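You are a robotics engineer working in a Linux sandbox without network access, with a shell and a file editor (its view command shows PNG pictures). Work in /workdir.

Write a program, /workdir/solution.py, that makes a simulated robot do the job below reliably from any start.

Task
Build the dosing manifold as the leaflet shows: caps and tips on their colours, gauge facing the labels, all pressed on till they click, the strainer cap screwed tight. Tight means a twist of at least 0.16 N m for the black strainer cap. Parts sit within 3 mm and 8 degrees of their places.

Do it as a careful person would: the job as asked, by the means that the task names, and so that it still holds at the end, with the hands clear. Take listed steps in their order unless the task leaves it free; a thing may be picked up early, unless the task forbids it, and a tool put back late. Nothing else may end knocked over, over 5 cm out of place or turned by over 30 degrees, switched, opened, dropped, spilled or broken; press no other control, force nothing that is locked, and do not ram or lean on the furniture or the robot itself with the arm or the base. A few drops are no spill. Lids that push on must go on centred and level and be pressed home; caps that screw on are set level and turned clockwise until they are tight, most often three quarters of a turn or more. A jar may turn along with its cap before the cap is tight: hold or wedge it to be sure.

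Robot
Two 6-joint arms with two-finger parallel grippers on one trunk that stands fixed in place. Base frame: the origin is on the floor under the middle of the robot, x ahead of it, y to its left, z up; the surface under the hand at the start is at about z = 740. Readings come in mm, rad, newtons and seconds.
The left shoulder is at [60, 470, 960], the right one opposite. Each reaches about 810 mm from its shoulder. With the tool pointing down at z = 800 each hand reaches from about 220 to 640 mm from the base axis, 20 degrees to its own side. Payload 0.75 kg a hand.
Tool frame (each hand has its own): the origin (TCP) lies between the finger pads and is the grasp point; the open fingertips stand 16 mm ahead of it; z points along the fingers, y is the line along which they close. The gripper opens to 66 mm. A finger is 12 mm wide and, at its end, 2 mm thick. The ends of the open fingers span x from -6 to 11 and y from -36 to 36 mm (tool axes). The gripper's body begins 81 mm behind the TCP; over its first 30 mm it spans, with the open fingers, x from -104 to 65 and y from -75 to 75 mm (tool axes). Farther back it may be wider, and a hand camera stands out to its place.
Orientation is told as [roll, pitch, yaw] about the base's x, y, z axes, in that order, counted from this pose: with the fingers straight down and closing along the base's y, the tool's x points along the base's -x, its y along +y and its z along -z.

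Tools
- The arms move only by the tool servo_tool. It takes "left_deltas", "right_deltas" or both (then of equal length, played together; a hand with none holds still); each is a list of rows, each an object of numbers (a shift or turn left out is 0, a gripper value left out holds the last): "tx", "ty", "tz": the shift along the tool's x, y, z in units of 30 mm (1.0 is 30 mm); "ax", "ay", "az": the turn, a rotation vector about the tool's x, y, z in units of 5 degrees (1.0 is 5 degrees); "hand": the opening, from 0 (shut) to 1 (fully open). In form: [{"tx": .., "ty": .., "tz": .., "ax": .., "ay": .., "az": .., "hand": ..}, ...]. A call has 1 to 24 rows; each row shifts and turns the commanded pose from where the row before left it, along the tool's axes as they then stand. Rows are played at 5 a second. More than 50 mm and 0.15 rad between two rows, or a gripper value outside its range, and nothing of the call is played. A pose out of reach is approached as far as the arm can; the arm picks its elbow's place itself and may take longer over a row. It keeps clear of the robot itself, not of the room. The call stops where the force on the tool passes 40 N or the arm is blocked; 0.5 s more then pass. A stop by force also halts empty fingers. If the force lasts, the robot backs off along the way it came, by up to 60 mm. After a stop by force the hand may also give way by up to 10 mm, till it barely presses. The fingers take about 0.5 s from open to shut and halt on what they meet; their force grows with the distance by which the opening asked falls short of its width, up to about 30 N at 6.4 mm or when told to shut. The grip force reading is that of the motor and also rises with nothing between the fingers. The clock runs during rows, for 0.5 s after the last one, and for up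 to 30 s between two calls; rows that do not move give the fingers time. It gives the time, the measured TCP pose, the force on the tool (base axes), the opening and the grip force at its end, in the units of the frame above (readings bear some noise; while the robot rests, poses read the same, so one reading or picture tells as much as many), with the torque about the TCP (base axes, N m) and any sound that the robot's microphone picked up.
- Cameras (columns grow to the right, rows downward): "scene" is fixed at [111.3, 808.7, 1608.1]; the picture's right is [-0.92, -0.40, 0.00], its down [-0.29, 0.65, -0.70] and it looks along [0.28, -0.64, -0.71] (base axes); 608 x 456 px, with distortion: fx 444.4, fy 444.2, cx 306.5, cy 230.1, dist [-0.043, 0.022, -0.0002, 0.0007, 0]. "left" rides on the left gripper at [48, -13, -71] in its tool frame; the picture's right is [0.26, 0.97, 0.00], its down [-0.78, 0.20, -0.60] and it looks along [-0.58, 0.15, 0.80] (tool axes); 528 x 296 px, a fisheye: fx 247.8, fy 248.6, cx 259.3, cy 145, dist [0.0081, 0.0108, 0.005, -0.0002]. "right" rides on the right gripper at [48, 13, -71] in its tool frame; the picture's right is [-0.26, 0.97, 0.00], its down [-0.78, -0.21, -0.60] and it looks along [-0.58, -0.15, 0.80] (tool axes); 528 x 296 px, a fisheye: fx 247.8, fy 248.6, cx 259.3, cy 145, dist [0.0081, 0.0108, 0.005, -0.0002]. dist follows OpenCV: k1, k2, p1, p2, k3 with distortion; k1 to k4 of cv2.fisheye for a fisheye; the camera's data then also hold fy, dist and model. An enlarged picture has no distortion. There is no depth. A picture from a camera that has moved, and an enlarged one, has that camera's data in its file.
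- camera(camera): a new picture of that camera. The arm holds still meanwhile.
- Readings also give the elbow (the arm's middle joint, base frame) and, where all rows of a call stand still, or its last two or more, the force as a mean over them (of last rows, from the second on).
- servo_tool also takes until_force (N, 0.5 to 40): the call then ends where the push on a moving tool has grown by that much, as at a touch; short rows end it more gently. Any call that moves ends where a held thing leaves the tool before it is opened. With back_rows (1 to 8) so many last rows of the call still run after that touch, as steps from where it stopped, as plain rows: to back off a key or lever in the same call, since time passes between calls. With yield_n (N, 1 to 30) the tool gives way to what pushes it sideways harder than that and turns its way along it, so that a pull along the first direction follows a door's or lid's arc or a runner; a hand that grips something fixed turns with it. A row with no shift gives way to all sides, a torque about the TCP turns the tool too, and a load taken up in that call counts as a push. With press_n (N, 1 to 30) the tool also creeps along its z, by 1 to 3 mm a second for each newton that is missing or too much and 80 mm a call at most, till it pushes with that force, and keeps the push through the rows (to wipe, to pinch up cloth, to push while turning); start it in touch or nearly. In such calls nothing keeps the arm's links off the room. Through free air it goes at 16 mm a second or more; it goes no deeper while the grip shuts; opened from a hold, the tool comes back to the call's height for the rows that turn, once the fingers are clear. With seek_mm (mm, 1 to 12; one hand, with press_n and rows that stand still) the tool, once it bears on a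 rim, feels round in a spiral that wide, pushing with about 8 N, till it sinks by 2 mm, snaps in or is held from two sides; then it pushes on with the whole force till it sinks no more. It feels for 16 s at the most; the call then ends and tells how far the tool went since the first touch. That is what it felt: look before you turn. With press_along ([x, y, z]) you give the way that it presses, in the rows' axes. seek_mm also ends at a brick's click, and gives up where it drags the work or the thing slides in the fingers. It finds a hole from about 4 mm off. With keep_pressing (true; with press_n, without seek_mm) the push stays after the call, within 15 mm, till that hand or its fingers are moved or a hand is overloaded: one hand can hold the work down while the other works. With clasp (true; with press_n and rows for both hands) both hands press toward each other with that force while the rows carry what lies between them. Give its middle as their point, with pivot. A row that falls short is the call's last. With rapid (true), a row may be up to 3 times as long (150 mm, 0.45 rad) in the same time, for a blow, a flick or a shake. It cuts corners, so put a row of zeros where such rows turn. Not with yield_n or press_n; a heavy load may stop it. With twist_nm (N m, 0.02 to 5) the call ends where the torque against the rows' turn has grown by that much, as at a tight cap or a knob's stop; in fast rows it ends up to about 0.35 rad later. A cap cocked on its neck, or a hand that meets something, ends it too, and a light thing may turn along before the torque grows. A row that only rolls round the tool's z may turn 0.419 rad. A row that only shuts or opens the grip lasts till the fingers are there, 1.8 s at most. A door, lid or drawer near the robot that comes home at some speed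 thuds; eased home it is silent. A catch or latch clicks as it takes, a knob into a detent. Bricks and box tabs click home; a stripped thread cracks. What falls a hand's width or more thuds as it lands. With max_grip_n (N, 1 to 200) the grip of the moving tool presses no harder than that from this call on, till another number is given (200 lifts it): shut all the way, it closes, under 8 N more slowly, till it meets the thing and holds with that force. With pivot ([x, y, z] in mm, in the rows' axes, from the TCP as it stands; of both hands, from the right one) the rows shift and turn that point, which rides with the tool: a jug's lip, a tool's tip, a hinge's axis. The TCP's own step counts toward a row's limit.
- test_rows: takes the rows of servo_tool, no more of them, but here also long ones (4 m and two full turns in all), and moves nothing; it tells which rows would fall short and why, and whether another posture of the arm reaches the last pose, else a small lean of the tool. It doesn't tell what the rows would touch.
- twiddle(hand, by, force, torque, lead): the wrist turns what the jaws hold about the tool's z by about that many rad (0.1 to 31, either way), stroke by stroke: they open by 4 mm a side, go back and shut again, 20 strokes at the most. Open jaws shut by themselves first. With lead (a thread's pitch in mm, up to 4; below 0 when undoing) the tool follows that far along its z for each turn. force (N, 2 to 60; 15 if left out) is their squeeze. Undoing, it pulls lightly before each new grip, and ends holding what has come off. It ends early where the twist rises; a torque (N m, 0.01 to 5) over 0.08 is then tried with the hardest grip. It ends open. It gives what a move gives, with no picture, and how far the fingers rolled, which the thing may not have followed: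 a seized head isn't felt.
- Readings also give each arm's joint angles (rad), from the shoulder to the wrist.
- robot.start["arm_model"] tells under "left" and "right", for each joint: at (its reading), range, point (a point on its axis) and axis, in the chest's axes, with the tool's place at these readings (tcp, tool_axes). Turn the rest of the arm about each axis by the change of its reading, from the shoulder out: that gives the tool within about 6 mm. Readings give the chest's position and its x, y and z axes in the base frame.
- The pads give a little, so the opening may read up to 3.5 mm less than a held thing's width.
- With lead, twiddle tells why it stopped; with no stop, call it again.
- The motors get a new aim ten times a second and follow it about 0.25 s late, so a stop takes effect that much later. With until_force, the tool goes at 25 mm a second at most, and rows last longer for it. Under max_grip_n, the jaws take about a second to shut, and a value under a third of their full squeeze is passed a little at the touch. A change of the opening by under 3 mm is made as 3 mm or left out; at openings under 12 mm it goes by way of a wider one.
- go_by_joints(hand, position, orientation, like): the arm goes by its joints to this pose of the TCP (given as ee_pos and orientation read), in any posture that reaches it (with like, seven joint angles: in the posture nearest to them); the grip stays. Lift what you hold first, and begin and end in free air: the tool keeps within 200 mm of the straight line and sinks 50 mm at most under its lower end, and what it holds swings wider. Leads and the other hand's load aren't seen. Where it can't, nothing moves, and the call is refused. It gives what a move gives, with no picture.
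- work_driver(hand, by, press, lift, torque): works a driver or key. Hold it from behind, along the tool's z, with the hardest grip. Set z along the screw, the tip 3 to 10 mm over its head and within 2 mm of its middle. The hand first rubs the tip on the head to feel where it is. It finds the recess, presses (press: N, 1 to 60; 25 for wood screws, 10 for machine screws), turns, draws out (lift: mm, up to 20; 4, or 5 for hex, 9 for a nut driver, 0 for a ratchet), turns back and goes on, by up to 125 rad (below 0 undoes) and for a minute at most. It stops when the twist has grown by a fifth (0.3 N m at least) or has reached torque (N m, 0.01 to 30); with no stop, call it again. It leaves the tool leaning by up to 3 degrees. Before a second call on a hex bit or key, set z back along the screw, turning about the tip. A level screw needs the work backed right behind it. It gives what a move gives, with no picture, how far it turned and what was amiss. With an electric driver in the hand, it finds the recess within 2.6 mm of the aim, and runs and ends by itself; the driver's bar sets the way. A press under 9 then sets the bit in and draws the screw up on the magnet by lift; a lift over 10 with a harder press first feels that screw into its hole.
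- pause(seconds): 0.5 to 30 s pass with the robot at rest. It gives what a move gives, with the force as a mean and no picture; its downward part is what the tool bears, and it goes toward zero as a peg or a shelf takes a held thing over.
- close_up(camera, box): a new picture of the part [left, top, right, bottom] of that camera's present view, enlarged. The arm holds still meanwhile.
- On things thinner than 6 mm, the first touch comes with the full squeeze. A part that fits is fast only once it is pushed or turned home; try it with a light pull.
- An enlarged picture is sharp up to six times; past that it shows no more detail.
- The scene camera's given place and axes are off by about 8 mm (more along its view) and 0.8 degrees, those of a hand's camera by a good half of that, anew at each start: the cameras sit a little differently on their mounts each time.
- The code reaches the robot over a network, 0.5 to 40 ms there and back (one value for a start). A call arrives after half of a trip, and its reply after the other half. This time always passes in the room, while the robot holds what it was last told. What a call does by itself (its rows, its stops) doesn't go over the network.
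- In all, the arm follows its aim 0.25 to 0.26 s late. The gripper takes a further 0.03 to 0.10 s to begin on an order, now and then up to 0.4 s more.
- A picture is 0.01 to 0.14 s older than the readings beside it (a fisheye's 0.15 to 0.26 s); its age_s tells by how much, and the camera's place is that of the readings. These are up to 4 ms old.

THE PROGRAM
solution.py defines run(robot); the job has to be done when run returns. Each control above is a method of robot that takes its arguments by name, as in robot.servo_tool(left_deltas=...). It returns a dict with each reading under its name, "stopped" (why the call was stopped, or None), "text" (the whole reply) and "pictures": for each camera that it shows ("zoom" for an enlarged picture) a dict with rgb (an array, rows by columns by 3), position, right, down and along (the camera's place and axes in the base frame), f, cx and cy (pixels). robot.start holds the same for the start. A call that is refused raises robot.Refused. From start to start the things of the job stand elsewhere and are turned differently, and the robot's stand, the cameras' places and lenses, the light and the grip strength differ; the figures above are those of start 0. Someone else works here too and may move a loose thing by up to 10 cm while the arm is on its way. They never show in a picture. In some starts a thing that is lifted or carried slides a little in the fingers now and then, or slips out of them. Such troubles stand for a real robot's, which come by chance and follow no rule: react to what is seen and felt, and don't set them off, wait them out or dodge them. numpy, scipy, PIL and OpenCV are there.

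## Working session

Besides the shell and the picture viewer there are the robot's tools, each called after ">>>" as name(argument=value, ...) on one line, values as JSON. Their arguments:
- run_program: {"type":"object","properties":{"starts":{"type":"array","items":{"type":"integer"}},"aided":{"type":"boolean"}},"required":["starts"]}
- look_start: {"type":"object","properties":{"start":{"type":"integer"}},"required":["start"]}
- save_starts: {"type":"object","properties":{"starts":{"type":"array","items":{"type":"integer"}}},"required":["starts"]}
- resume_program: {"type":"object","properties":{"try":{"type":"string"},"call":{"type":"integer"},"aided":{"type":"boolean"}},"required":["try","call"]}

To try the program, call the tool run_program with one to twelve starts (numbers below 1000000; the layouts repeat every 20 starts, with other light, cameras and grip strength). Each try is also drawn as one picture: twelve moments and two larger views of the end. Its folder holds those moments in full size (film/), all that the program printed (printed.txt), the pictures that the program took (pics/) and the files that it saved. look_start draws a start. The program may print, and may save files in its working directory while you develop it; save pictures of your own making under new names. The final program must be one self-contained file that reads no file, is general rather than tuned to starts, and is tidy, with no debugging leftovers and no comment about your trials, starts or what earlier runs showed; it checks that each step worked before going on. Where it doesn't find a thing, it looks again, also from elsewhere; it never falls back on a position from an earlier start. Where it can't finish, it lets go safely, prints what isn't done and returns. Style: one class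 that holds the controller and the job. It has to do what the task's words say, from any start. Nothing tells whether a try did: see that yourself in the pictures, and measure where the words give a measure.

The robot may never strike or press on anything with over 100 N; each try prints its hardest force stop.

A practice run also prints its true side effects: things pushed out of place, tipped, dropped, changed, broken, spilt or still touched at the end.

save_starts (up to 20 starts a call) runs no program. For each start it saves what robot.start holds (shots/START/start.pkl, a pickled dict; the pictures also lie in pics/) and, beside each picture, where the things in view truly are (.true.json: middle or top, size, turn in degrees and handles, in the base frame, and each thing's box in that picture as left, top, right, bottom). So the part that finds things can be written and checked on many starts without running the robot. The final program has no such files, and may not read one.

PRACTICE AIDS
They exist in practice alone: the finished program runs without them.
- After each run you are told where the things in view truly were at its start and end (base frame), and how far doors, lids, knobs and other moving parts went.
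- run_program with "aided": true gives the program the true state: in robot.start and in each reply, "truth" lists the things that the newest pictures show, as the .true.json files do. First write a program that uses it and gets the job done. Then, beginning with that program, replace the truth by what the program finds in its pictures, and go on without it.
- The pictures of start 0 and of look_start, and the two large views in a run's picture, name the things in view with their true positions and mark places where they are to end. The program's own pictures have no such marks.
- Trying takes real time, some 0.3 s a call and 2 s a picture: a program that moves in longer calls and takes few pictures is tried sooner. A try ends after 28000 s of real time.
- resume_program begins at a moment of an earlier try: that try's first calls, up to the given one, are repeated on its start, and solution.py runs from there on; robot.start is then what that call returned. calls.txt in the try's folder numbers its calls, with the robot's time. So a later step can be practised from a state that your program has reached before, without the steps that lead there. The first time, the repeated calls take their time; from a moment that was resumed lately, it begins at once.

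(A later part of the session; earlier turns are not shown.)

```bash
cd /workdir/dev; ls; wc -l p*.py dbg.py x6.py; cat mk.sh; cat x6.py; cat dbg.py
```

```text
an10.py
an11.py
an12.py
an3.py
an4.py
an6.py
an7.py
an8.py
an9.py
ctl0.py
dbg.py
dims.py
dims2.py
e1.py
e2.py
e3.py
e4.py
e5.py
e6.py
e7.py
e8.py
e9.py
err.pkl
f1.py
f2.py
f3.py
fing.py
fing2.py
g1.py
g2.py
geo.py
geo2.py
jl.py
lib0.py
mk.sh
mod0.py
off.py
p1_geometry.py
p2_vision.py
p3_models.py
p4_arm.py
p4_arm_old.py
p5_exp.py
p5_job.py
pl.py
plot.py
util.py
vis0.py
x1.py
x2.py
x3.py
x4.py
x5.py
x6.py
x7.py
  115 p1_geometry.py
  250 p2_vision.py
  234 p3_models.py
  363 p4_arm.py
  348 p4_arm_old.py
   84 p5_exp.py
  305 p5_job.py
   18 pl.py
   23 plot.py
   73 dbg.py
   10 x6.py
 1823 total
#!/bin/sh
cd /workdir/dev; cat "$@" > ../solution.py
def run(robot):
    b = ManifoldBuilder(robot); b.prepare()
    N = frame([490, -65, 790]) @ inverse(b.manifold)
    print(' found', [(p.name[:9], None if p.pose is None else np.rint(moved(N, p.pose[:3, 3])).astype(int).tolist(), round(float(p.quality), 2)) for p in b.parts], len(b.spots), b.free_spot(b.parts[0])[:3, 3])
    for part in b.parts:
        checkpoint(b, part.name)
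        try: b.mount(part)
        except LookupError as e: print(part.name, e)
        if part.state != 'home': print('NOT DONE', part.name)
    for arm in b.arms: b.park(arm)

np.set_printoptions(linewidth=220, suppress=True, precision=1, floatmode='fixed')
import pickle, builtins, zlib, base64, time, copy
DBG = Record(n=0, calls=0, tag='')
LOG, FITS = open('log.txt', 'w'), open('fits.pkl', 'wb')
def print(*a, **k):
    builtins.print(*a, file=LOG, flush=True)
    if not str(a[0]).startswith((' ', '==')): builtins.print(*a)
def draw(view, pose, model, im=None, k=1, col=(255, 0, 255)):
    im = cv2.resize(view.lens['rgb'], None, fx=k, fy=k, interpolation=cv2.INTER_CUBIC) if im is None else im
    for a in outline(view, pose, model)[1]: cv2.circle(im, tuple(np.rint(((a + .5) * k - .5) * 16).astype(int)), 18, col, -1, cv2.LINE_AA, 4)
    return im
_make_view = make_view
def make_view(picture, pose):
    DBG.n += 1; picture['n'] = DBG.n
    pickle.dump(('pic', DBG.n, {k: v for k, v in picture.items() if k != 'rgb'}, cv2.imencode('.jpg', picture['rgb'][..., ::-1], [1, 96, cv2.IMWRITE_JPEG_SAMPLING_FACTOR, cv2.IMWRITE_JPEG_SAMPLING_FACTOR_444])[1].tobytes(), pose), FITS); FITS.flush()
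    return _make_view(picture, pose)
_part_model = part_model
def part_model(shape, *a):
    m = _part_model(shape, *a); m.what = ('part', shape.kind, shape.colour, a); return m
_manifold_model = manifold_model
def manifold_model(mounted=()):
    m = _manifold_model(mounted); m.what = ('manifold', [p.name for p in mounted]); return m
_fit = fit
def fit(views, pose, model, *a, **k):
    import sys
    r = _fit(views, pose, model, *a, **k); what = getattr(model, 'what', ('fingers',)); caller = sys._getframe(1).f_code.co_name; caller = sys._getframe(2).f_code.co_name if caller == 'fit_part' else caller
    if caller != 'detect' or r[1] > .5:
        pickle.dump(('fit', caller, what, [(v.lens['n'], v.pose, zlib.compress(v.blocked.tobytes())) for v in views], pose, a, r), FITS); FITS.flush()
    if caller != 'detect':
        pv = a[2] if len(a) > 2 else np.zeros(3)
        print('      fit', caller, what[1] if what[0] == 'part' else '', [v.lens['n'] for v in views], 'q %.2f' % r[1], r[2], 'd', moved(r[0], pv) - moved(pose, pv))
    return r
_move = ManifoldBuilder.move
def odd(text): return [l[:330] for l in text.split('\n') if l and not l.startswith(('left_', 'right_', 'chest', 't:', 'stops so far', 'left joints', 'right joints'))]
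def move(self, arm, *poses, **k):
    d = norm(self.tool(arm)[:3, 3] - poses[-1][:3, 3])
    try: _move(self, arm, *poses, **k)
    finally: print('    move %.0f' % self.reading['t'], arm.side[0], 'd %.0f' % d, 'push %s' % k['push'] if 'push' in k else '', 'err', self.tool(arm)[:3, 3] - poses[-1][:3, 3], 'F', self.read(arm, 'contact_force'), 'w', self.read(arm, 'width'), odd(self.heard) or '', self.foot(arm) if arm.part and arm.site is not None and norm(self.foot(arm)[:2]) < 20 else '')
ManifoldBuilder.move = move
_sight = ManifoldBuilder.sight
def sight(self, arm, *a):
    _sight(self, arm, *a); local = inverse(arm.site) @ self.tool(arm) @ arm.hold
    print('   SIGHT foot', local[:3, 3], 'tilt', np.degrees(local[:2, 2]), 'grip at', moved(inverse(arm.hold), PINCH), 'lean %.1f' % angle_between(arm.hold[:3, 2], -UP), 'stretch %.0f' % self.stretch(arm, self.tool(arm)))
ManifoldBuilder.sight = sight
class Counted:
    def __init__(self, robot): self._r = robot; self.start = robot.start; self.Refused = robot.Refused
    def __getattr__(self, name):
        f = getattr(self._r, name)
        def g(**k):
            DBG.calls += 1; return f(**k)
        return g
_init = ManifoldBuilder.__init__
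def init(self, robot): _init(self, Counted(robot))
ManifoldBuilder.__init__ = init
def checkpoint(b, name):
    state = {k: v for k, v in vars(b).items() if k not in ('robot', 'reading')}
    lenses = [arm.lens for arm in b.arms]
    for arm in b.arms: arm.lens = {**arm.lens, 'rgb': np.zeros((296, 528, 0))}
    open('ck_%04d.pkl' % DBG.calls, 'wb').write(pickle.dumps(state))
    for arm, lens in zip(b.arms, lenses): arm.lens = lens
    print('  CHECKPOINT', DBG.calls, name)
def restore(robot, blob):
    b = ManifoldBuilder.__new__(ManifoldBuilder); vars(b).update(pickle.loads(zlib.decompress(base64.b64decode(blob))))
    b.robot = Counted(robot); b.reading = robot.start if 'left_ee_pos' in robot.start else robot.pause(seconds=.5)
    return b
def nominal(b, sides=('left', 'right')):
    spots = [(615, 205), (615, 140), (615, -270), (615, -335), (450, -275), (450, 145), (450, -350), (450, 220), (525, 220), (525, -350), (525, 150), (525, -280), (625, 60), (625, -65), (625, -185)]
    b.manifold = frame([490, -65, 790]); b.spots = [frame([350, 0, 750])]
    for part, xy in zip(b.parts, spots): part.pose = frame([*xy, 750]); part.quality = .7
    for arm in b.arms: b.wake(arm); b.find_camera_error(arm)
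    for arm in b.arms:
        if arm.side in sides: b.tie_to_manifold(arm)
```

```bash
cd /workdir/dev; cat p5_job.py
```

```text
    # ------------------------------------------------------------ keeping track of the loose parts

    def floor(self):
        return self.manifold[2, 3] - BLOCK_HEIGHT

    def loose(self):
        return [part for part in self.parts if part.state == 'loose']

    def rests(self, shape):
        return [frame(self.floor() * UP, turn(spin * UP)) for spin in np.radians([0] if shape.round else range(0, 360, 30))]

    def take_stock(self, view, parts):
        """Notes where a view shows these loose parts. Alike parts are dealt out in the order of their places."""
        corners = [[x, y, z] for x in (-1, 1) for y in (-1, 1) for z in (-BLOCK_HEIGHT, 10)]
        hulls = [hull for part in self.parts if part.state in ('set', 'home') for hull in part_hulls(part.shape, part.pose)]
        view = blocked_by(view, moved(self.manifold, corners * np.r_[BLOCK_HALF_SIZE, 1]), *hulls)
        for shape in {id(part.shape): part.shape for part in parts}.values():
            alike = [part for part in self.loose() if part.shape is shape]
            others = [part for part in self.parts if part.shape is not shape and part.pose is not None]
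            found = [(quality, pose) for quality, pose in detect(view, shape, self.rests(shape))
                     if all(other.quality < quality or norm(other.pose[:2, 3] - pose[:2, 3]) > other.shape.radius
                            for other in others)]
            found += [(part.quality * (.8 if in_sight(view, pixels(view, part.pose[:3, 3])) else 1), part.pose)
                      for part in alike if part.pose is not None]
            found = sorted(distinct(found, shape)[:len(alike)], key=lambda entry: -entry[1][:3, 3] @ self.manifold[:3, 1])
            for part, (quality, pose) in zip(alike, found + [(0., None)] * len(alike)):
                part.quality, part.pose = quality, pose

    def survey(self, point, parts):
        """Looks over a point of the bench for some loose parts. Returns the wide view, or None."""
        point = np.r_[point[:2], self.floor()]
        for arm in sorted(self.arms, key=lambda arm: norm(point - arm.shoulder)):
            if self.look_over(arm, point):
                views = [self.look(arm), self.look(arm, box=GAP_BOX)]
                self.register(arm, views)
                self.take_stock(views[1], parts)
                return views[0]
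        return None

    def locate(self, part):
        """Searches for a part whose place is not known: where it was last, then all over the bench."""
        near = [] if part.last is None else list(part.last[:2] + [[0, 0], [0, 90], [0, -90], [-90, 0], [70, 0]])
        for point in near + LOOKOUTS + [(x, y) for x in (420, 590) for y in range(-400, 301, 140)]:
            if part.pose is None:
                self.survey(np.array(point, float), [other for other in self.loose() if other is part or other.pose is None])
        if part.pose is None:
            raise LookupError('it was not found')

    def find_spots(self):
        """Finds bare, even spots within reach of both arms, on which a part can change hands."""
        middle = np.array([*MIDWAY, self.floor()])
        view = self.survey(middle, [])
        patch = grid(30, 2, np.eye(2, 3))
        for spot in middle + grid(80, 20, np.eye(2, 3)):
            spots = pixels(view, spot + patch).reshape(31, 31, 2)
            logs = cv2.GaussianBlur(opponent(sample(view.rgb, spots)), (0, 0), 1)
            roughness = max(norm(np.diff(logs, axis=axis)).max() for axis in (0, 1))
            if in_sight(view, spots).all() and roughness < .06:
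                self.spots.append(frame(spot, self.manifold[:3, :3]))

    def free_spot(self, part):
        """The bare spot nearest the manifold that nothing stands close to."""
        obstacles = self.obstacles(part)
        spots = [spot for spot in self.spots if (norm(obstacles[:, :2] - spot[:2, 3]) - obstacles[:, 2]).min() > 60]
        if not spots:
            raise LookupError('there is no free spot to set it down')
        return min(spots, key=lambda spot: norm(spot[:2, 3] - MIDWAY))

    def plan(self, part):
        """The arm, the hold and the site of a part's next move: onto the manifold, else to a spot between the arms."""
        shape = part.shape
        leans = range(0, 10, 3) if shape.kind == 'lid' else range(15, 40, 3)
        routes = [(*self.route(arm, part, part.pose, self.station(part, shape.seat), shape.clear - shape.seat + 5, leans), arm)
                  for arm in self.arms]
        cost, hold, arm = min(routes, key=lambda route: route[0])
        if cost < 9:
            return arm, hold, self.station(part)
        spot = self.free_spot(part)
        routes = [(*self.route(arm, part, part.pose, spot, 20, range(12, 64, 3)), arm) for arm in self.arms]
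        cost, hold, arm = min(routes, key=lambda route: route[0])
        if hold is None:
            raise LookupError('no hand can get at it')
        return arm, hold, spot

    # ------------------------------------------------------------ taking up and setting down

    def look_at(self, arm, shape, pose, margin=0.):
        return self.look(arm, moved(pose, shape.height / 2 * UP), .6 * shape.height + 12 + margin)

    def pick(self, arm, part, hold):
        """Takes a standing part up. Returns False, with nothing touched, if things don't stand as planned."""
        shape, planned = part.shape, part.pose
        opening = 2 * shape.radius + 14
        goal = self.stance(arm, part, planned, hold, 20)[1]
        self.travel(arm, goal @ frame(-60 * UP), opening)
        self.take_stock(self.look(arm), [other for other in self.loose() if other.pose is None
                                         or norm(other.pose[:3, 3] - planned[:3, 3]) < 170])
        if norm(part.pose[:3, 3] - planned[:3, 3]) > 15 or self.clearance(arm, goal, opening - 4, self.obstacles(part)) < 0:
            return False
        grasp, part.pose = inverse(planned) @ goal, planned
        for back in (60, 18, 0, 0, 0):
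            if back == 18:
                self.move(arm, part.pose @ grasp @ frame(-back * UP), step=SLOW)
            elif back == 0:
                self.home_in(arm, part.pose @ grasp, (1, .8))
            if not self.see_standing([self.look_at(arm, shape, part.pose, back / 5)], part, 5 + back / 8):
                part.last, part.pose = part.pose[:3, 3], None
                self.move(arm, self.tool(arm) @ frame((back - 61) * UP), step=SLOW)
                return False
            if back == 0 and abs(moved(part.pose @ grasp, PINCH) - moved(self.tool(arm), PINCH)).max() < 1.2:
                break
        arm.part, arm.hold, part.state = part, inverse(self.tool(arm)) @ part.pose, 'held'
        if part.holder:
            self.holders.append((*part.pose[:2, 3], part.holder[0], part.pose[2, 3] + part.holder[1]))
        part.holder = part.pose = None
        self.grip(arm, 0)
        self.move(arm, raised(self.tool(arm), 25), step=SLOW)
        self.see_held(arm, self.look_at(arm, shape, self.tool(arm) @ arm.hold))
        return True

    def foot(self, arm):
        """Where the held part's foot is, in the frame of its site."""
        return (inverse(arm.site) @ self.tool(arm) @ arm.hold)[:3, 3]

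    def aim(self, arm, height):
        """The tool pose that has the held part upright over its site, with its foot at a height."""
        at = raised(arm.site, height)
        now, then = self.tool(arm), at @ inverse(arm.hold)
        spin = np.arctan2(now[1, 1], now[0, 1]) - np.arctan2(then[1, 1], then[0, 1]) if arm.part.shape.round else 0
        return at @ frame(rotation=turn(spin * UP)) @ inverse(arm.hold)

    def carry(self, arm, site, lowest, highest):
        """Brings the held part over a site, in a stance that serves from one height down to another."""
        arm.site = site
        tool = self.stance(arm, arm.part, raised(site, lowest), arm.hold, highest - lowest, FULL_REACH + 3)[1]
        if tool is None:
            raise RuntimeError('the hand cannot get there with it so held')
        self.travel(arm, raised(tool, highest - lowest + 2) @ frame(-18 * UP))

    def lower(self, arm, by, push):
        """Aims the held part lower, straight over its site. Returns how far it sank."""
        height = self.foot(arm)[2]
        self.move(arm, self.aim(arm, height - by), step=CREEP, push=push)
        return height - self.foot(arm)[2]

    def let_go(self, arm, state):
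        part, arm.part = arm.part, None
        self.move(arm, self.tool(arm), step=SLOW, push=0)
        part.state, part.pose, part.quality = state, self.tool(arm) @ arm.hold, 1.
        self.grip(arm, 2 * part.shape.radius + 10)
        self.move(arm, raised(self.tool(arm), 12), step=SLOW)

    def put_down(self, arm, spot):
        """Stands the held part on a bare spot, feeling for the surface."""
        part = arm.part
        self.carry(arm, spot, -10, 10)
        self.see_held(arm, self.look_at(arm, part.shape, self.tool(arm) @ arm.hold))
        self.move(arm, self.aim(arm, 4), step=SLOW)
        for _ in range(10):
            if self.lower(arm, 4, .5) < 1:
                break
        self.let_go(arm, 'loose')
        if not self.see_standing([self.look_at(arm, part.shape, part.pose)], part):
            part.last, part.pose = part.pose[:3, 3], None

    # ------------------------------------------------------------ mounting

    def sight(self, arm, free=True):
        """Looks at the held part over its place. While it hangs free, its hold is checked too."""
        part = arm.part
        low, high = arm.site[:3, 3], moved(self.tool(arm) @ arm.hold, part.shape.height * UP)
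        close, wide = self.look(arm, (low + high) / 2, .45 * norm(high - low) + 14), self.look(arm)
        if free:
            self.see_held(arm, close)
        if not self.register(arm, [wide, close], part.station + 10 * UP):
            raise RuntimeError('the manifold was not made out')

    def enter(self, arm):
        """Lowers the held part until it is past the rim of its fitting."""
        shape = arm.part.shape
        for _ in range(4):
            self.move(arm, self.aim(arm, shape.clear + 3), step=SLOW)
            for _ in range(3):
                self.sight(arm)
                if norm(self.foot(arm)[:2]) < .8:
                    break
                self.home_in(arm, self.aim(arm, shape.clear + 3), (.5, 1.5), arm.hold[:3, 3], 3)
            self.move(arm, self.aim(arm, shape.inside + 2), step=CREEP, push=.5)
            for push in (2, 4, 6, 8):
                self.lower(arm, 3, push)
                if self.foot(arm)[2] < shape.inside:
                    return
            self.sight(arm, False)
            self.move(arm, raised(self.tool(arm), 5), step=CREEP)
        raise RuntimeError('it did not go onto its fitting')

    def press(self, arm):
        """Presses the held part ever harder until it clicks or, an insert, meets the bottom. Returns whether it did."""
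        shape = arm.part.shape
        for push in range(4, 37, 4):
            for _ in range(6):
                if self.clicked:
                    return True
                sank = self.lower(arm, 3, push)
                if sank < 1.2:
                    break
            if shape.kind == 'insert' and push >= 20 and sank < .4 and self.foot(arm)[2] < shape.seat + 1.5:
                return True
        return self.clicked

    def sink(self, arm):
        """Lowers the held part until it rests. Returns whether it does."""
        return any(self.lower(arm, 4, 3) < 1 for _ in range(8))

    def twist(self, arm):
        """The torque against a clockwise turn of the hand, as a mean while it stands still."""
        self.reading = self.robot.pause(seconds=.5)
        return -self.read(arm, 'ft_torque') @ self.tool(arm)[:3, 2]

    def roll(self, arm, degrees, height, push=None):
        """Turns the hand clockwise round the upright through its site."""
        self.move(arm, turned_about(arm.site[:3, 3], -np.radians(degrees) * UP) @ self.aim(arm, height), step=45, push=push)

    def screw(self, arm):
        """Turns the held cap, stroke by stroke, until it is tight. Returns whether it is."""
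        self.sink(arm)
        height, twist, strained = self.foot(arm)[2], 0., 0
        for _ in range(150):
            if self.joints(arm)[5] > STROKE / 2:
                self.roll(arm, 0, self.foot(arm)[2], 0)
                self.grip(arm, 2 * arm.part.shape.radius + 10)
                self.roll(arm, -np.degrees(STROKE), max(height, 0))
                self.home_in(arm, self.aim(arm, max(height, 0)), (.7, 1), np.zeros(3), 3)
                self.grip(arm, 0)
            before = self.joints(arm)[5]
            self.roll(arm, 5 if twist > .14 else 12 if height < 1.5 else 40, self.foot(arm)[2] - 2, 4)
            height -= THREAD_LEAD * (self.joints(arm)[5] - before) / (2 * np.pi)
            twist = self.twist(arm)
            strained = strained + 1 if twist > FIRM_TWIST - .07 else 0
            print('  TW %.2f %.3f' % (height, twist))
            if twist > FIRM_TWIST or strained > 5:
                return True
        return False

    def inspect(self, arm, part):
        """Whether a part that was let go is seen to sit at its place."""
        shape = part.shape
        views = [self.look(arm), self.look_at(arm, shape, part.pose, 4)]
        self.register(arm, views, part.station)
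        pose, quality, _ = fit_part(views[1:], part.pose, shape, (12.5, shape.clear - shape.seat + 1) if shape.male else None, 3, .05)
        miss = inverse(self.station(part, shape.seat)) @ pose
        part.pose = pose
        print(' FINAL', part.name, '%.2f' % quality, miss[:3, 3], np.degrees(turn_vector(miss[:3, :3])))
        return quality > .4 and norm(miss[:3, 3]) < 2.5

    def fit_on(self, arm):
        part, shape = arm.part, arm.part.shape
        self.carry(arm, self.station(part), shape.seat, shape.clear + 5)
        self.sight(arm)
        self.move(arm, self.aim(arm, shape.clear + 8), step=SLOW)
        self.clicked = False
        self.enter(arm)
        done = dict(strainer=self.sink, lid=self.screw).get(shape.kind, self.press)(arm)
        print(' seated', done, self.foot(arm))
        self.let_go(arm, 'set')
        if not (self.inspect(arm, part) and done):
            print('NOT HOME', part.name, done)
        part.state = 'home'

    def recover(self):
        """Leaves both hands empty and clear after a setback."""
        for arm in self.arms:
            part = arm.part
            if part and self.read(arm, 'width') < .5 * part.shape.radius:
                arm.part, part.state, part.last = None, 'loose', self.tool(arm)[:3, 3]
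            elif part:
                self.put_down(arm, self.free_spot(part))

    def mount(self, part):
        for _ in range(8):
            try:
                self.recover()
                self.locate(part)
                arm, hold, site = self.plan(part)
                print('==', part.name, arm.side, 'lean %.0f' % angle_between(hold[:3, 2], -UP), part.pose[:3, 3], site[:3, 3], 't %.0f' % self.reading['t'])
                if not self.pick(arm, part, hold):
                    continue
                if site[2, 3] < self.manifold[2, 3] - 1:
                    self.put_down(arm, site)
                else:
                    self.fit_on(arm)
                    return
            except RuntimeError as setback:
                print(f'Setback with the {part.name}: {setback}.')

    def prepare(self):
        for arm in self.arms:
            self.wake(arm)
            self.find_camera_error(arm)
        if not self.find_manifold():
            raise LookupError('the manifold was not found')
        for point in LOOKOUTS:
            self.survey(np.array(point, float), self.loose())
        self.find_spots()
```

```bash
cd /workdir/dev; cat p4_arm.py
```

```text
# ---------------------------------------------------------------- the job

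FAST, SLOW, CREEP = 36., 6., 2.5                                  # mm in a row
STIFFNESS = np.array([55., 250., 250., 11., 80., 12.])            # N m / rad of each joint
REACH, FULL_REACH = 592., 598.                                    # mm from shoulder to wrist
LOWEST_LIFT = 1.215                                               # rad of the shoulder
WIDE_BOX, GAP_BOX = [110, 0, 406, 296], [172, 0, 348, 176]
BENCH = 745.
LOOKOUTS = [(530, -150), (530, -320), (530, 20), (530, 190)]
MIDWAY = (350., 0.)
OPEN = 66.
THREAD_LEAD, STROKE, FIRM_TWIST = 2., 2.6, .3                     # mm in a turn, rad, N m


class ManifoldBuilder:
    """Holds the arms' controller, what has been seen of the kit, and the steps of the job."""

    def __init__(self, robot):
        self.robot = robot
        self.reading = robot.start
        self.arms = [self.new_arm('left', 1), self.new_arm('right', -1)]
        self.parts = kit()
        self.manifold = None
        self.holders = []
        self.spots = []
        self.heard = ''
        self.clicked = False

    def new_arm(self, side, sign):
        arm = Record(side=side, sign=sign, lens=self.reading['pictures'][side], part=None, hold=None, site=None,
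                     shoulder=np.array(self.reading['chest position']) + [60, sign * 470, 0],
                     drift=20., camera_error=np.eye(4),
                     offsets=np.zeros(6), shift=np.zeros(3), doubt=np.diag([.03 ** 2] * 6 + [15. ** 2] * 3))
        arm.command = self.read_pose(arm)
        arm.camera = inverse(arm.command) @ camera_pose(arm.lens)
        return arm

    # ------------------------------------------------------------ where an arm is, and moving it

    def read(self, arm, name):
        return np.array(self.reading[f'{arm.side}_{name}'], float)

    def read_pose(self, arm):
        rotation = Rotation.from_euler('xyz', self.read(arm, 'orientation')).as_matrix()
        return frame(self.read(arm, 'ee_pos'), rotation @ FINGERS_DOWN)

    def joints(self, arm):
        return backward(self.read_pose(arm), arm.shoulder)

    def tool(self, arm):
        """Where the tool truly is, by the readings and the errors seen so far."""
        return forward(self.joints(arm) + arm.offsets, arm.shoulder + arm.shift)[0]

    def solve(self, arm, tool):
        """The joint readings at which the tool truly has this pose."""
        return backward(tool, arm.shoulder + arm.shift) - arm.offsets

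    def calibrate(self, arm, seen):
        """Kalman update of the joints' offsets and the arm's shift from a tool pose that was seen."""
        arm.doubt += np.diag([.003 ** 2] * 6 + [1.] * 3)
        for _ in range(3):
            tool, jacobian = forward(self.joints(arm) + arm.offsets, arm.shoulder + arm.shift)
            slopes = np.c_[jacobian, np.eye(6, 3)]
            noise = np.diag([.05 ** 2] * 3 + [.0005 ** 2] * 3)
            gain = arm.doubt @ slopes.T @ np.linalg.inv(slopes @ arm.doubt @ slopes.T + noise)
            step = gain @ np.r_[seen[:3, 3] - tool[:3, 3], turn_vector(seen[:3, :3] @ tool[:3, :3].T)]
            arm.offsets, arm.shift = arm.offsets + step[:6], arm.shift + step[6:]
        arm.doubt -= gain @ slopes @ arm.doubt

    def holding_command(self, arm):
        """The command that just bears the arm's weight where it is, as it stands after a stop."""
        joints = self.joints(arm)
        return forward(joints + trailing(joints)[0], arm.shoulder)[0]

    def play(self, arm, commands, opening=None, **options):
        """Leads the commanded pose through some poses and lets the arm settle."""
        rows = []
        for goal in commands:
            whole = inverse(arm.command) @ goal
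            count = int(max(norm(whole[:3, 3]), 340 * norm(turn_vector(whole[:3, :3]))) / 48) + 1
            for left in range(count, 0, -1):
                pose = between(arm.command, goal, 1 / left)
                step = inverse(arm.command) @ pose
                values = np.r_[step[:3, 3] / 30, np.degrees(turn_vector(step[:3, :3])) / 5]
                rows.append(dict(zip(('tx', 'ty', 'tz', 'ax', 'ay', 'az'), values.tolist())))
                arm.command = pose
        rows += [{} for _ in range(3)]
        if opening is not None:
            rows[0]['hand'] = float(min(opening / OPEN, 1))
        self.heard = ''
        for first in range(0, len(rows), 24):
            self.reading = self.robot.servo_tool(**{f'{arm.side}_deltas': rows[first:first + 24]}, **options)
            self.heard += self.reading['text']
            self.clicked |= 'heard: snap' in self.reading['text']
            if self.reading['stopped']:
                arm.command, arm.drift = self.holding_command(arm), 20.
            if arm.part and self.read(arm, 'width') < .5 * arm.part.shape.radius:
                raise RuntimeError('it slipped out of the fingers')
            if self.reading['stopped']:
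                return False
        return True

    def move(self, arm, *poses, step=FAST, push=None, opening=None, **options):
        """Moves the tool straight through true poses, leading each joint by its sag and friction.

        With push (N, downward) the tool is taken to be in touch with something; 0 relaxes it.
        """
        joints, start = self.joints(arm), self.tool(arm)
        ways, commands = np.zeros(6), []
        for end in poses:
            length = max(norm(end[:3, 3] - start[:3, 3]), 250 * norm(turn_vector(start[:3, :3].T @ end[:3, :3])), 1e-6)
            gone = 0
            while gone < length:
                gone = min(length, gone + min(step, 4 + 2 * gone, 2.5 + .55 * (length - gone)))
                goal = self.solve(arm, between(start, end, gone / length))
                ways, joints = np.where(abs(goal - joints) > 1e-5, np.sign(goal - joints), ways), goal
                sag, friction = trailing(goal)
                if push is not None:
                    jacobian = forward(goal, arm.shoulder)[1]
                    sag = sag - push * jacobian[2] / 1000 / STIFFNESS
                    ways = np.clip(np.linalg.solve(jacobian, [0, 0, -3000, 0, 0, 0]), -1, 1) * (push > 0)
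                commands.append(forward(goal + sag + ways * friction, arm.shoulder)[0])
            start, arm.drift = end, arm.drift + .03 + (length / 120) ** 2
        done = self.play(arm, commands, opening, **options)
        if push is None:
            if not done:
                raise RuntimeError(f'the {arm.side} arm was stopped: {self.reading["stopped"]}')
            # Each row is aimed with some noise, so a miss is only partly put down to the command.
            arm.drift /= 1 + arm.drift
            arm.command = between(arm.command, forward(self.joints(arm) + sag + ways * friction, arm.shoulder)[0], arm.drift)

    def home_in(self, arm, goal, tolerance, point=PINCH, tries=5):
        """Repeats a fine move until a point of the tool is within so many mm of its aim, sideways and in height."""
        for _ in range(tries):
            miss = moved(self.tool(arm), point) - moved(goal, point)
            if norm(miss[:2]) < tolerance[0] and abs(miss[2]) < tolerance[1]:
                return
            self.move(arm, goal, step=SLOW)

    def grip(self, arm, opening):
        self.play(arm, [], opening)
        self.reading = self.robot.pause(seconds=.5)

    # ------------------------------------------------------------ looking

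    def look(self, arm, centre=None, radius=None, box=WIDE_BOX):
        """A view from a hand's camera, enlarged round a point if one is given, with the fingers masked."""
        tool = self.tool(arm)
        if centre is not None:
            camera = Record(lens=arm.lens, pose=tool @ arm.camera_error @ arm.camera)
            half = int(np.clip(arm.lens['f'] * radius / norm(centre - camera.pose[:3, 3]), 40, 148))
            u, v = np.clip(pixels(camera, centre), half, np.array(arm.lens['rgb'].shape[1::-1]) - half).astype(int)
            box = [int(edge) for edge in (u - half, v - half, u + half, v + half)]
        picture = self.robot.close_up(camera=arm.side, box=box)['pictures']['zoom']
        view = make_view(picture, tool @ arm.camera_error @ inverse(self.read_pose(arm)) @ camera_pose(picture))
        return blocked_by(view, *finger_hulls(tool, self.read(arm, 'width')))

    def find_camera_error(self, arm):
        """Finds how the camera sits on the hand from the fingers in its picture."""
        view, tool = self.look(arm), self.tool(arm)
        view.blocked[:] = 0
        model = finger_model(self.read(arm, 'width'))
        pose = search(view, [shifted(tool, depth * view.pose[:3, 2]) for depth in range(-12, 13, 3)], model, 13, .6)
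        pose, quality, _ = fit([view], pose, model, [5, 5, 5, .006, .006, .006], 1.2)
        if quality > .7:
            arm.camera_error = inverse(pose) @ tool @ arm.camera_error
        return quality > .7

    def register(self, arm, views, focus=np.zeros(3), rough=False):
        """Ties the arm, and its views, to the manifold as these views show it."""
        seen = views
        if arm.part:
            seen = [blocked_by(view, *part_hulls(arm.part.shape, self.tool(arm) @ arm.hold)) for view in views]
        pose = fit_manifold(seen, self.manifold, [part for part in self.parts if part.state in ('set', 'home')],
                            focus, rough)
        if pose is None:
            return False
        correction = self.manifold @ inverse(pose)
        self.calibrate(arm, correction @ self.tool(arm))
        for view in views:
            view.pose = correction @ view.pose
        return True

    def see_standing(self, views, part, reach=8.):
        """Refines where a loose part stands. Returns whether it is there."""
        shape, model = part.shape, part_model(part.shape, part.shape.holder)
        middle = shape.grip * UP
        upright = frame(moved(part.pose, middle) - middle, turn(np.arctan2(*part.pose[1::-1, 0]) * UP))
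        sight = unit(upright[:3, 3] - views[0].pose[:3, 3])
        pose = search(views[0], [shifted(upright, depth * sight) for depth in (-reach / 2, 0, reach / 2)], model, reach, .8)
        pose, quality, count = fit_part(views, pose, shape, shape.holder, 5, .01)
        if quality < .5 or count < 30:
            return False
        part.pose = pose
        return True

    def see_held(self, arm, view):
        """Refines how the part sits between the fingers."""
        shape, tool = arm.part.shape, self.tool(arm)
        best, quality, _ = fit_part([view], tool @ arm.hold, shape, None, 3, .06, 1)
        needed = quality + .1
        for swing in np.radians([0, -10, 10, -20, 20] if quality < .8 else []):
            pose = turned_about(moved(tool, PINCH), swing * tool[:3, 1]) @ tool @ arm.hold
            pose = search(view, [shifted(pose, depth * view.pose[:3, 2]) for depth in (-4, 0, 4)], part_model(shape), 8, .8)
            pose, share, _ = fit_part([view], pose, shape, None, 3, .06, 1)
            if share > needed:
                best, quality, needed = pose, share, share
        if quality < .4:
            raise RuntimeError('it was not made out between the fingers')
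        arm.hold = inverse(tool) @ best

    # ------------------------------------------------------------ planning

    def station(self, part, height=0.):
        return self.manifold @ frame(part.station + height * UP)

    def obstacles(self, part):
        """All that stands about but the part and its own fitting, as rows of x, y, radius and top."""
        rows = [(*moved(self.manifold, [x, y, 0])[:2], radius, self.manifold[2, 3] + top)
                for x, y, _, _, solids in fittings() for radius, _, top in solids
                if part is None or norm(part.station[:2] - [x, y]) > 1]
        rows += self.holders + [(*moved(self.manifold, [*INLET_NUT[:2], 0])[:2], INLET_NUT[2], self.manifold[2, 3] + INLET_NUT[3])]
        for other in self.parts:
            beneath = part is not None and other.state == 'home' and norm(other.station - part.station) < 1
            if other is not part and other.pose is not None and not beneath:
                rows.append((*other.pose[:2, 3], other.shape.radius, other.pose[2, 3] + other.shape.height))
        return np.array(rows)

    def clearance(self, arm, tool, opening, obstacles):
        spheres = hand_spheres(opening, arm.camera[:3, 3])
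        points, radii = moved(tool, spheres[:, :3]), spheres[:, 3]
        local = moved(inverse(self.manifold), points)
        beside = np.c_[norm(points[:, None, :2] - obstacles[:, :2]) - obstacles[:, 2],
                       (abs(local[:, :2]) - BLOCK_HALF_SIZE).max(1)]
        above = np.c_[points[:, 2:] - obstacles[:, 3], local[:, 2]]
        gaps = np.hypot(np.maximum(beside, 0), np.maximum(above, 0)) + np.minimum(np.maximum(beside, above), 0)
        return min((gaps - radii[:, None]).min(), (local[:, 2] + BLOCK_HEIGHT - radii)[radii > 0].min())

    def stretch(self, arm, tool):
        return norm(moved(tool, [0, 0, -WRIST]) - arm.shoulder - arm.shift)

    def bearing(self, arm, point):
        return np.degrees(np.arctan2(*(point - arm.shoulder - arm.shift)[1::-1]))

    def holds(self, shape, leans):
        """Ways to hold a part, each as its pose in the tool frame, with a cost."""
        for lean in leans:
            for heading in [0] if shape.round else range(-60, 61, 6):
                axes = leaning(heading, lean)
                if not shape.round:
                    closing = unit(np.cross(axes[:, 2], [-1, 0, 0]))
                    axes = np.c_[np.cross(closing, axes[:, 2]), closing, axes[:, 2]]
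                pinch = np.zeros(3) if shape.kind == 'lid' and lean < 10 else axes @ PINCH
                yield .1 * lean + .03 * abs(heading), inverse(frame(shape.grip * UP - pinch, axes))

    def stance(self, arm, part, at, hold, headroom, reach=REACH):
        """The best tool pose that has the part, so held, at a pose, and its cost (infinite if there is none)."""
        shape, obstacles, best = part.shape, self.obstacles(part), (np.inf, None)
        tool = at @ inverse(hold)
        outward = self.bearing(arm, at[:3, 3]) - np.degrees(np.arctan2(-tool[0, 1], tool[1, 1]))
        for aside in range(-60, 61, 6) if shape.round else [-outward]:
            pose = at @ frame(rotation=turn(np.radians(outward + aside) * UP)) @ inverse(hold)
            joints = self.solve(arm, pose)
            stretch = max(self.stretch(arm, pose), self.stretch(arm, raised(pose, headroom)))
            if stretch > reach or joints[1] > LOWEST_LIFT or joints[4] * np.cos(joints[3]) < .25:
                continue
            gap = self.clearance(arm, pose, 2 * shape.radius + 10, obstacles)
            cost = .03 * abs(aside) + max(0, 10 - gap) + .1 * max(0, stretch - REACH + 20, 400 * (joints[1] - LOWEST_LIFT) + 20)
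            if gap > (1 if reach == REACH else 0) and cost < best[0]:
                best = (cost, pose)
        return best

    def route(self, arm, part, start, goal, headroom, leans=range(15, 40, 3)):
        """Cost and hold of the best way for an arm to take a part from one pose to another."""
        best = (np.inf, None)
        for cost, hold in self.holds(part.shape, leans):
            if cost < best[0]:
                cost += self.stance(arm, part, goal, hold, headroom, FULL_REACH if part.shape.kind == 'lid' else REACH)[0]
            if cost < best[0]:
                cost += self.stance(arm, part, start, hold, 20)[0]
            if cost < best[0]:
                best = (cost, hold)
        return best

    # ------------------------------------------------------------ getting about

    def lowest(self, arm, tool):
        """The height of the lowest point of the hand and of what it holds."""
        spheres = hand_spheres(self.read(arm, 'width'), arm.camera[:3, 3])
        height = (moved(tool, spheres[:, :3])[:, 2] - spheres[:, 3]).min()
        return min(height, (tool @ arm.hold)[2, 3]) if arm.part else height

    def overhead(self, arm, tool):
        """A pose above this one, clear of everything that stands about and within reach."""
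        top = BENCH + 150 if self.manifold is None else self.obstacles(arm.part)[:, 3].max()
        pose = raised(tool, max(0, top + 30 - self.lowest(arm, tool)))
        inward = unit((arm.shoulder - pose[:3, 3]) * [1, 1, 0])
        return shifted(pose, max(0, self.stretch(arm, pose) - FULL_REACH + 4) * inward)

    def travel(self, arm, goal, opening=None):
        """Takes the hand over everything to a pose, with the other arm out of the way."""
        for other in self.arms:
            if other is not arm:
                self.park(other)
        above = self.overhead(arm, goal)
        self.move(arm, self.overhead(arm, self.tool(arm)), above, opening=opening)
        if not np.allclose(above, goal):
            self.move(arm, goal, step=15)

    def rest_pose(self, arm):
        return frame(arm.shoulder + [240, -arm.sign * 170, -10], leaning(-arm.sign * 35, 0))

    def park(self, arm):
        if norm(self.tool(arm)[:3, 3] - self.rest_pose(arm)[:3, 3]) > 60:
            self.move(arm, self.overhead(arm, self.tool(arm)), self.rest_pose(arm))

    def wake(self, arm):
        """Brings an arm to its rest pose, high over whatever may stand beside the bench."""
        place, rest = self.tool(arm)[:3, 3], self.rest_pose(arm)
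        height = max(place[2], 1170 if abs(place[1]) > 450 else 0) + 1
        self.move(arm, frame([*place[:2], height], FINGERS_DOWN),
                  frame([rest[0, 3], rest[1, 3] + arm.sign * 30, max(height, 1050)], FINGERS_DOWN), rest, opening=OPEN)

    def vantage(self, arm, point, distance):
        """A tool pose from which the camera sees a point in the gap between the fingers, or None."""
        camera = arm.camera_error @ arm.camera
        target = moved(camera, distance * unit(np.array([0, -.25, 1])))
        for share in np.linspace(.2, 1.6, 8):
            axes = leaning(min(share, 1) * self.bearing(arm, point), 12 * share ** 2)
            tool = frame(point - axes @ target, axes)
            if 270 < self.stretch(arm, tool) < REACH:
                return tool
        return None

    def look_over(self, arm, point, distance=330.):
        """Takes the open hand to where it overlooks a point. Returns whether it got there."""
        tool = self.vantage(arm, np.array(point, float), distance)
        if tool is not None:
            self.travel(arm, tool, OPEN)
        return tool is not None

    def find_manifold(self):
        """Finds the manifold, which sets the world frame, and ties both arms to it."""
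        for point in LOOKOUTS:
            arm = self.arms[int(point[1] < 0)]
            if self.manifold is None and self.look_over(arm, [*point, BENCH]):
                view = self.look(arm)
                pose = spot_manifold(view, BENCH + BLOCK_HEIGHT)
                pose = None if pose is None else fit_manifold([view], pose, [], np.zeros(3), True)
                if pose is not None:
                    pose = turned_about(moved(self.tool(arm), -WRIST * UP), np.cross(pose[:3, 2], UP)) @ pose
                    self.manifold = levelled(pose)
                    return all(self.tie_to_manifold(each) for each in sorted(self.arms, key=lambda a: a is not arm))
        return False

    def tie_to_manifold(self, arm):
        """A hand's look at the manifold that shows how far off its readings are."""
        for aside, distance in ((30, 230), (70, 280), (0, 330)):
            point = self.manifold[:3, 3] + [0, arm.sign * aside, 0]
            if self.look_over(arm, point, distance) and self.register(arm, [self.look(arm)], rough=True):
                return True
        return False
```

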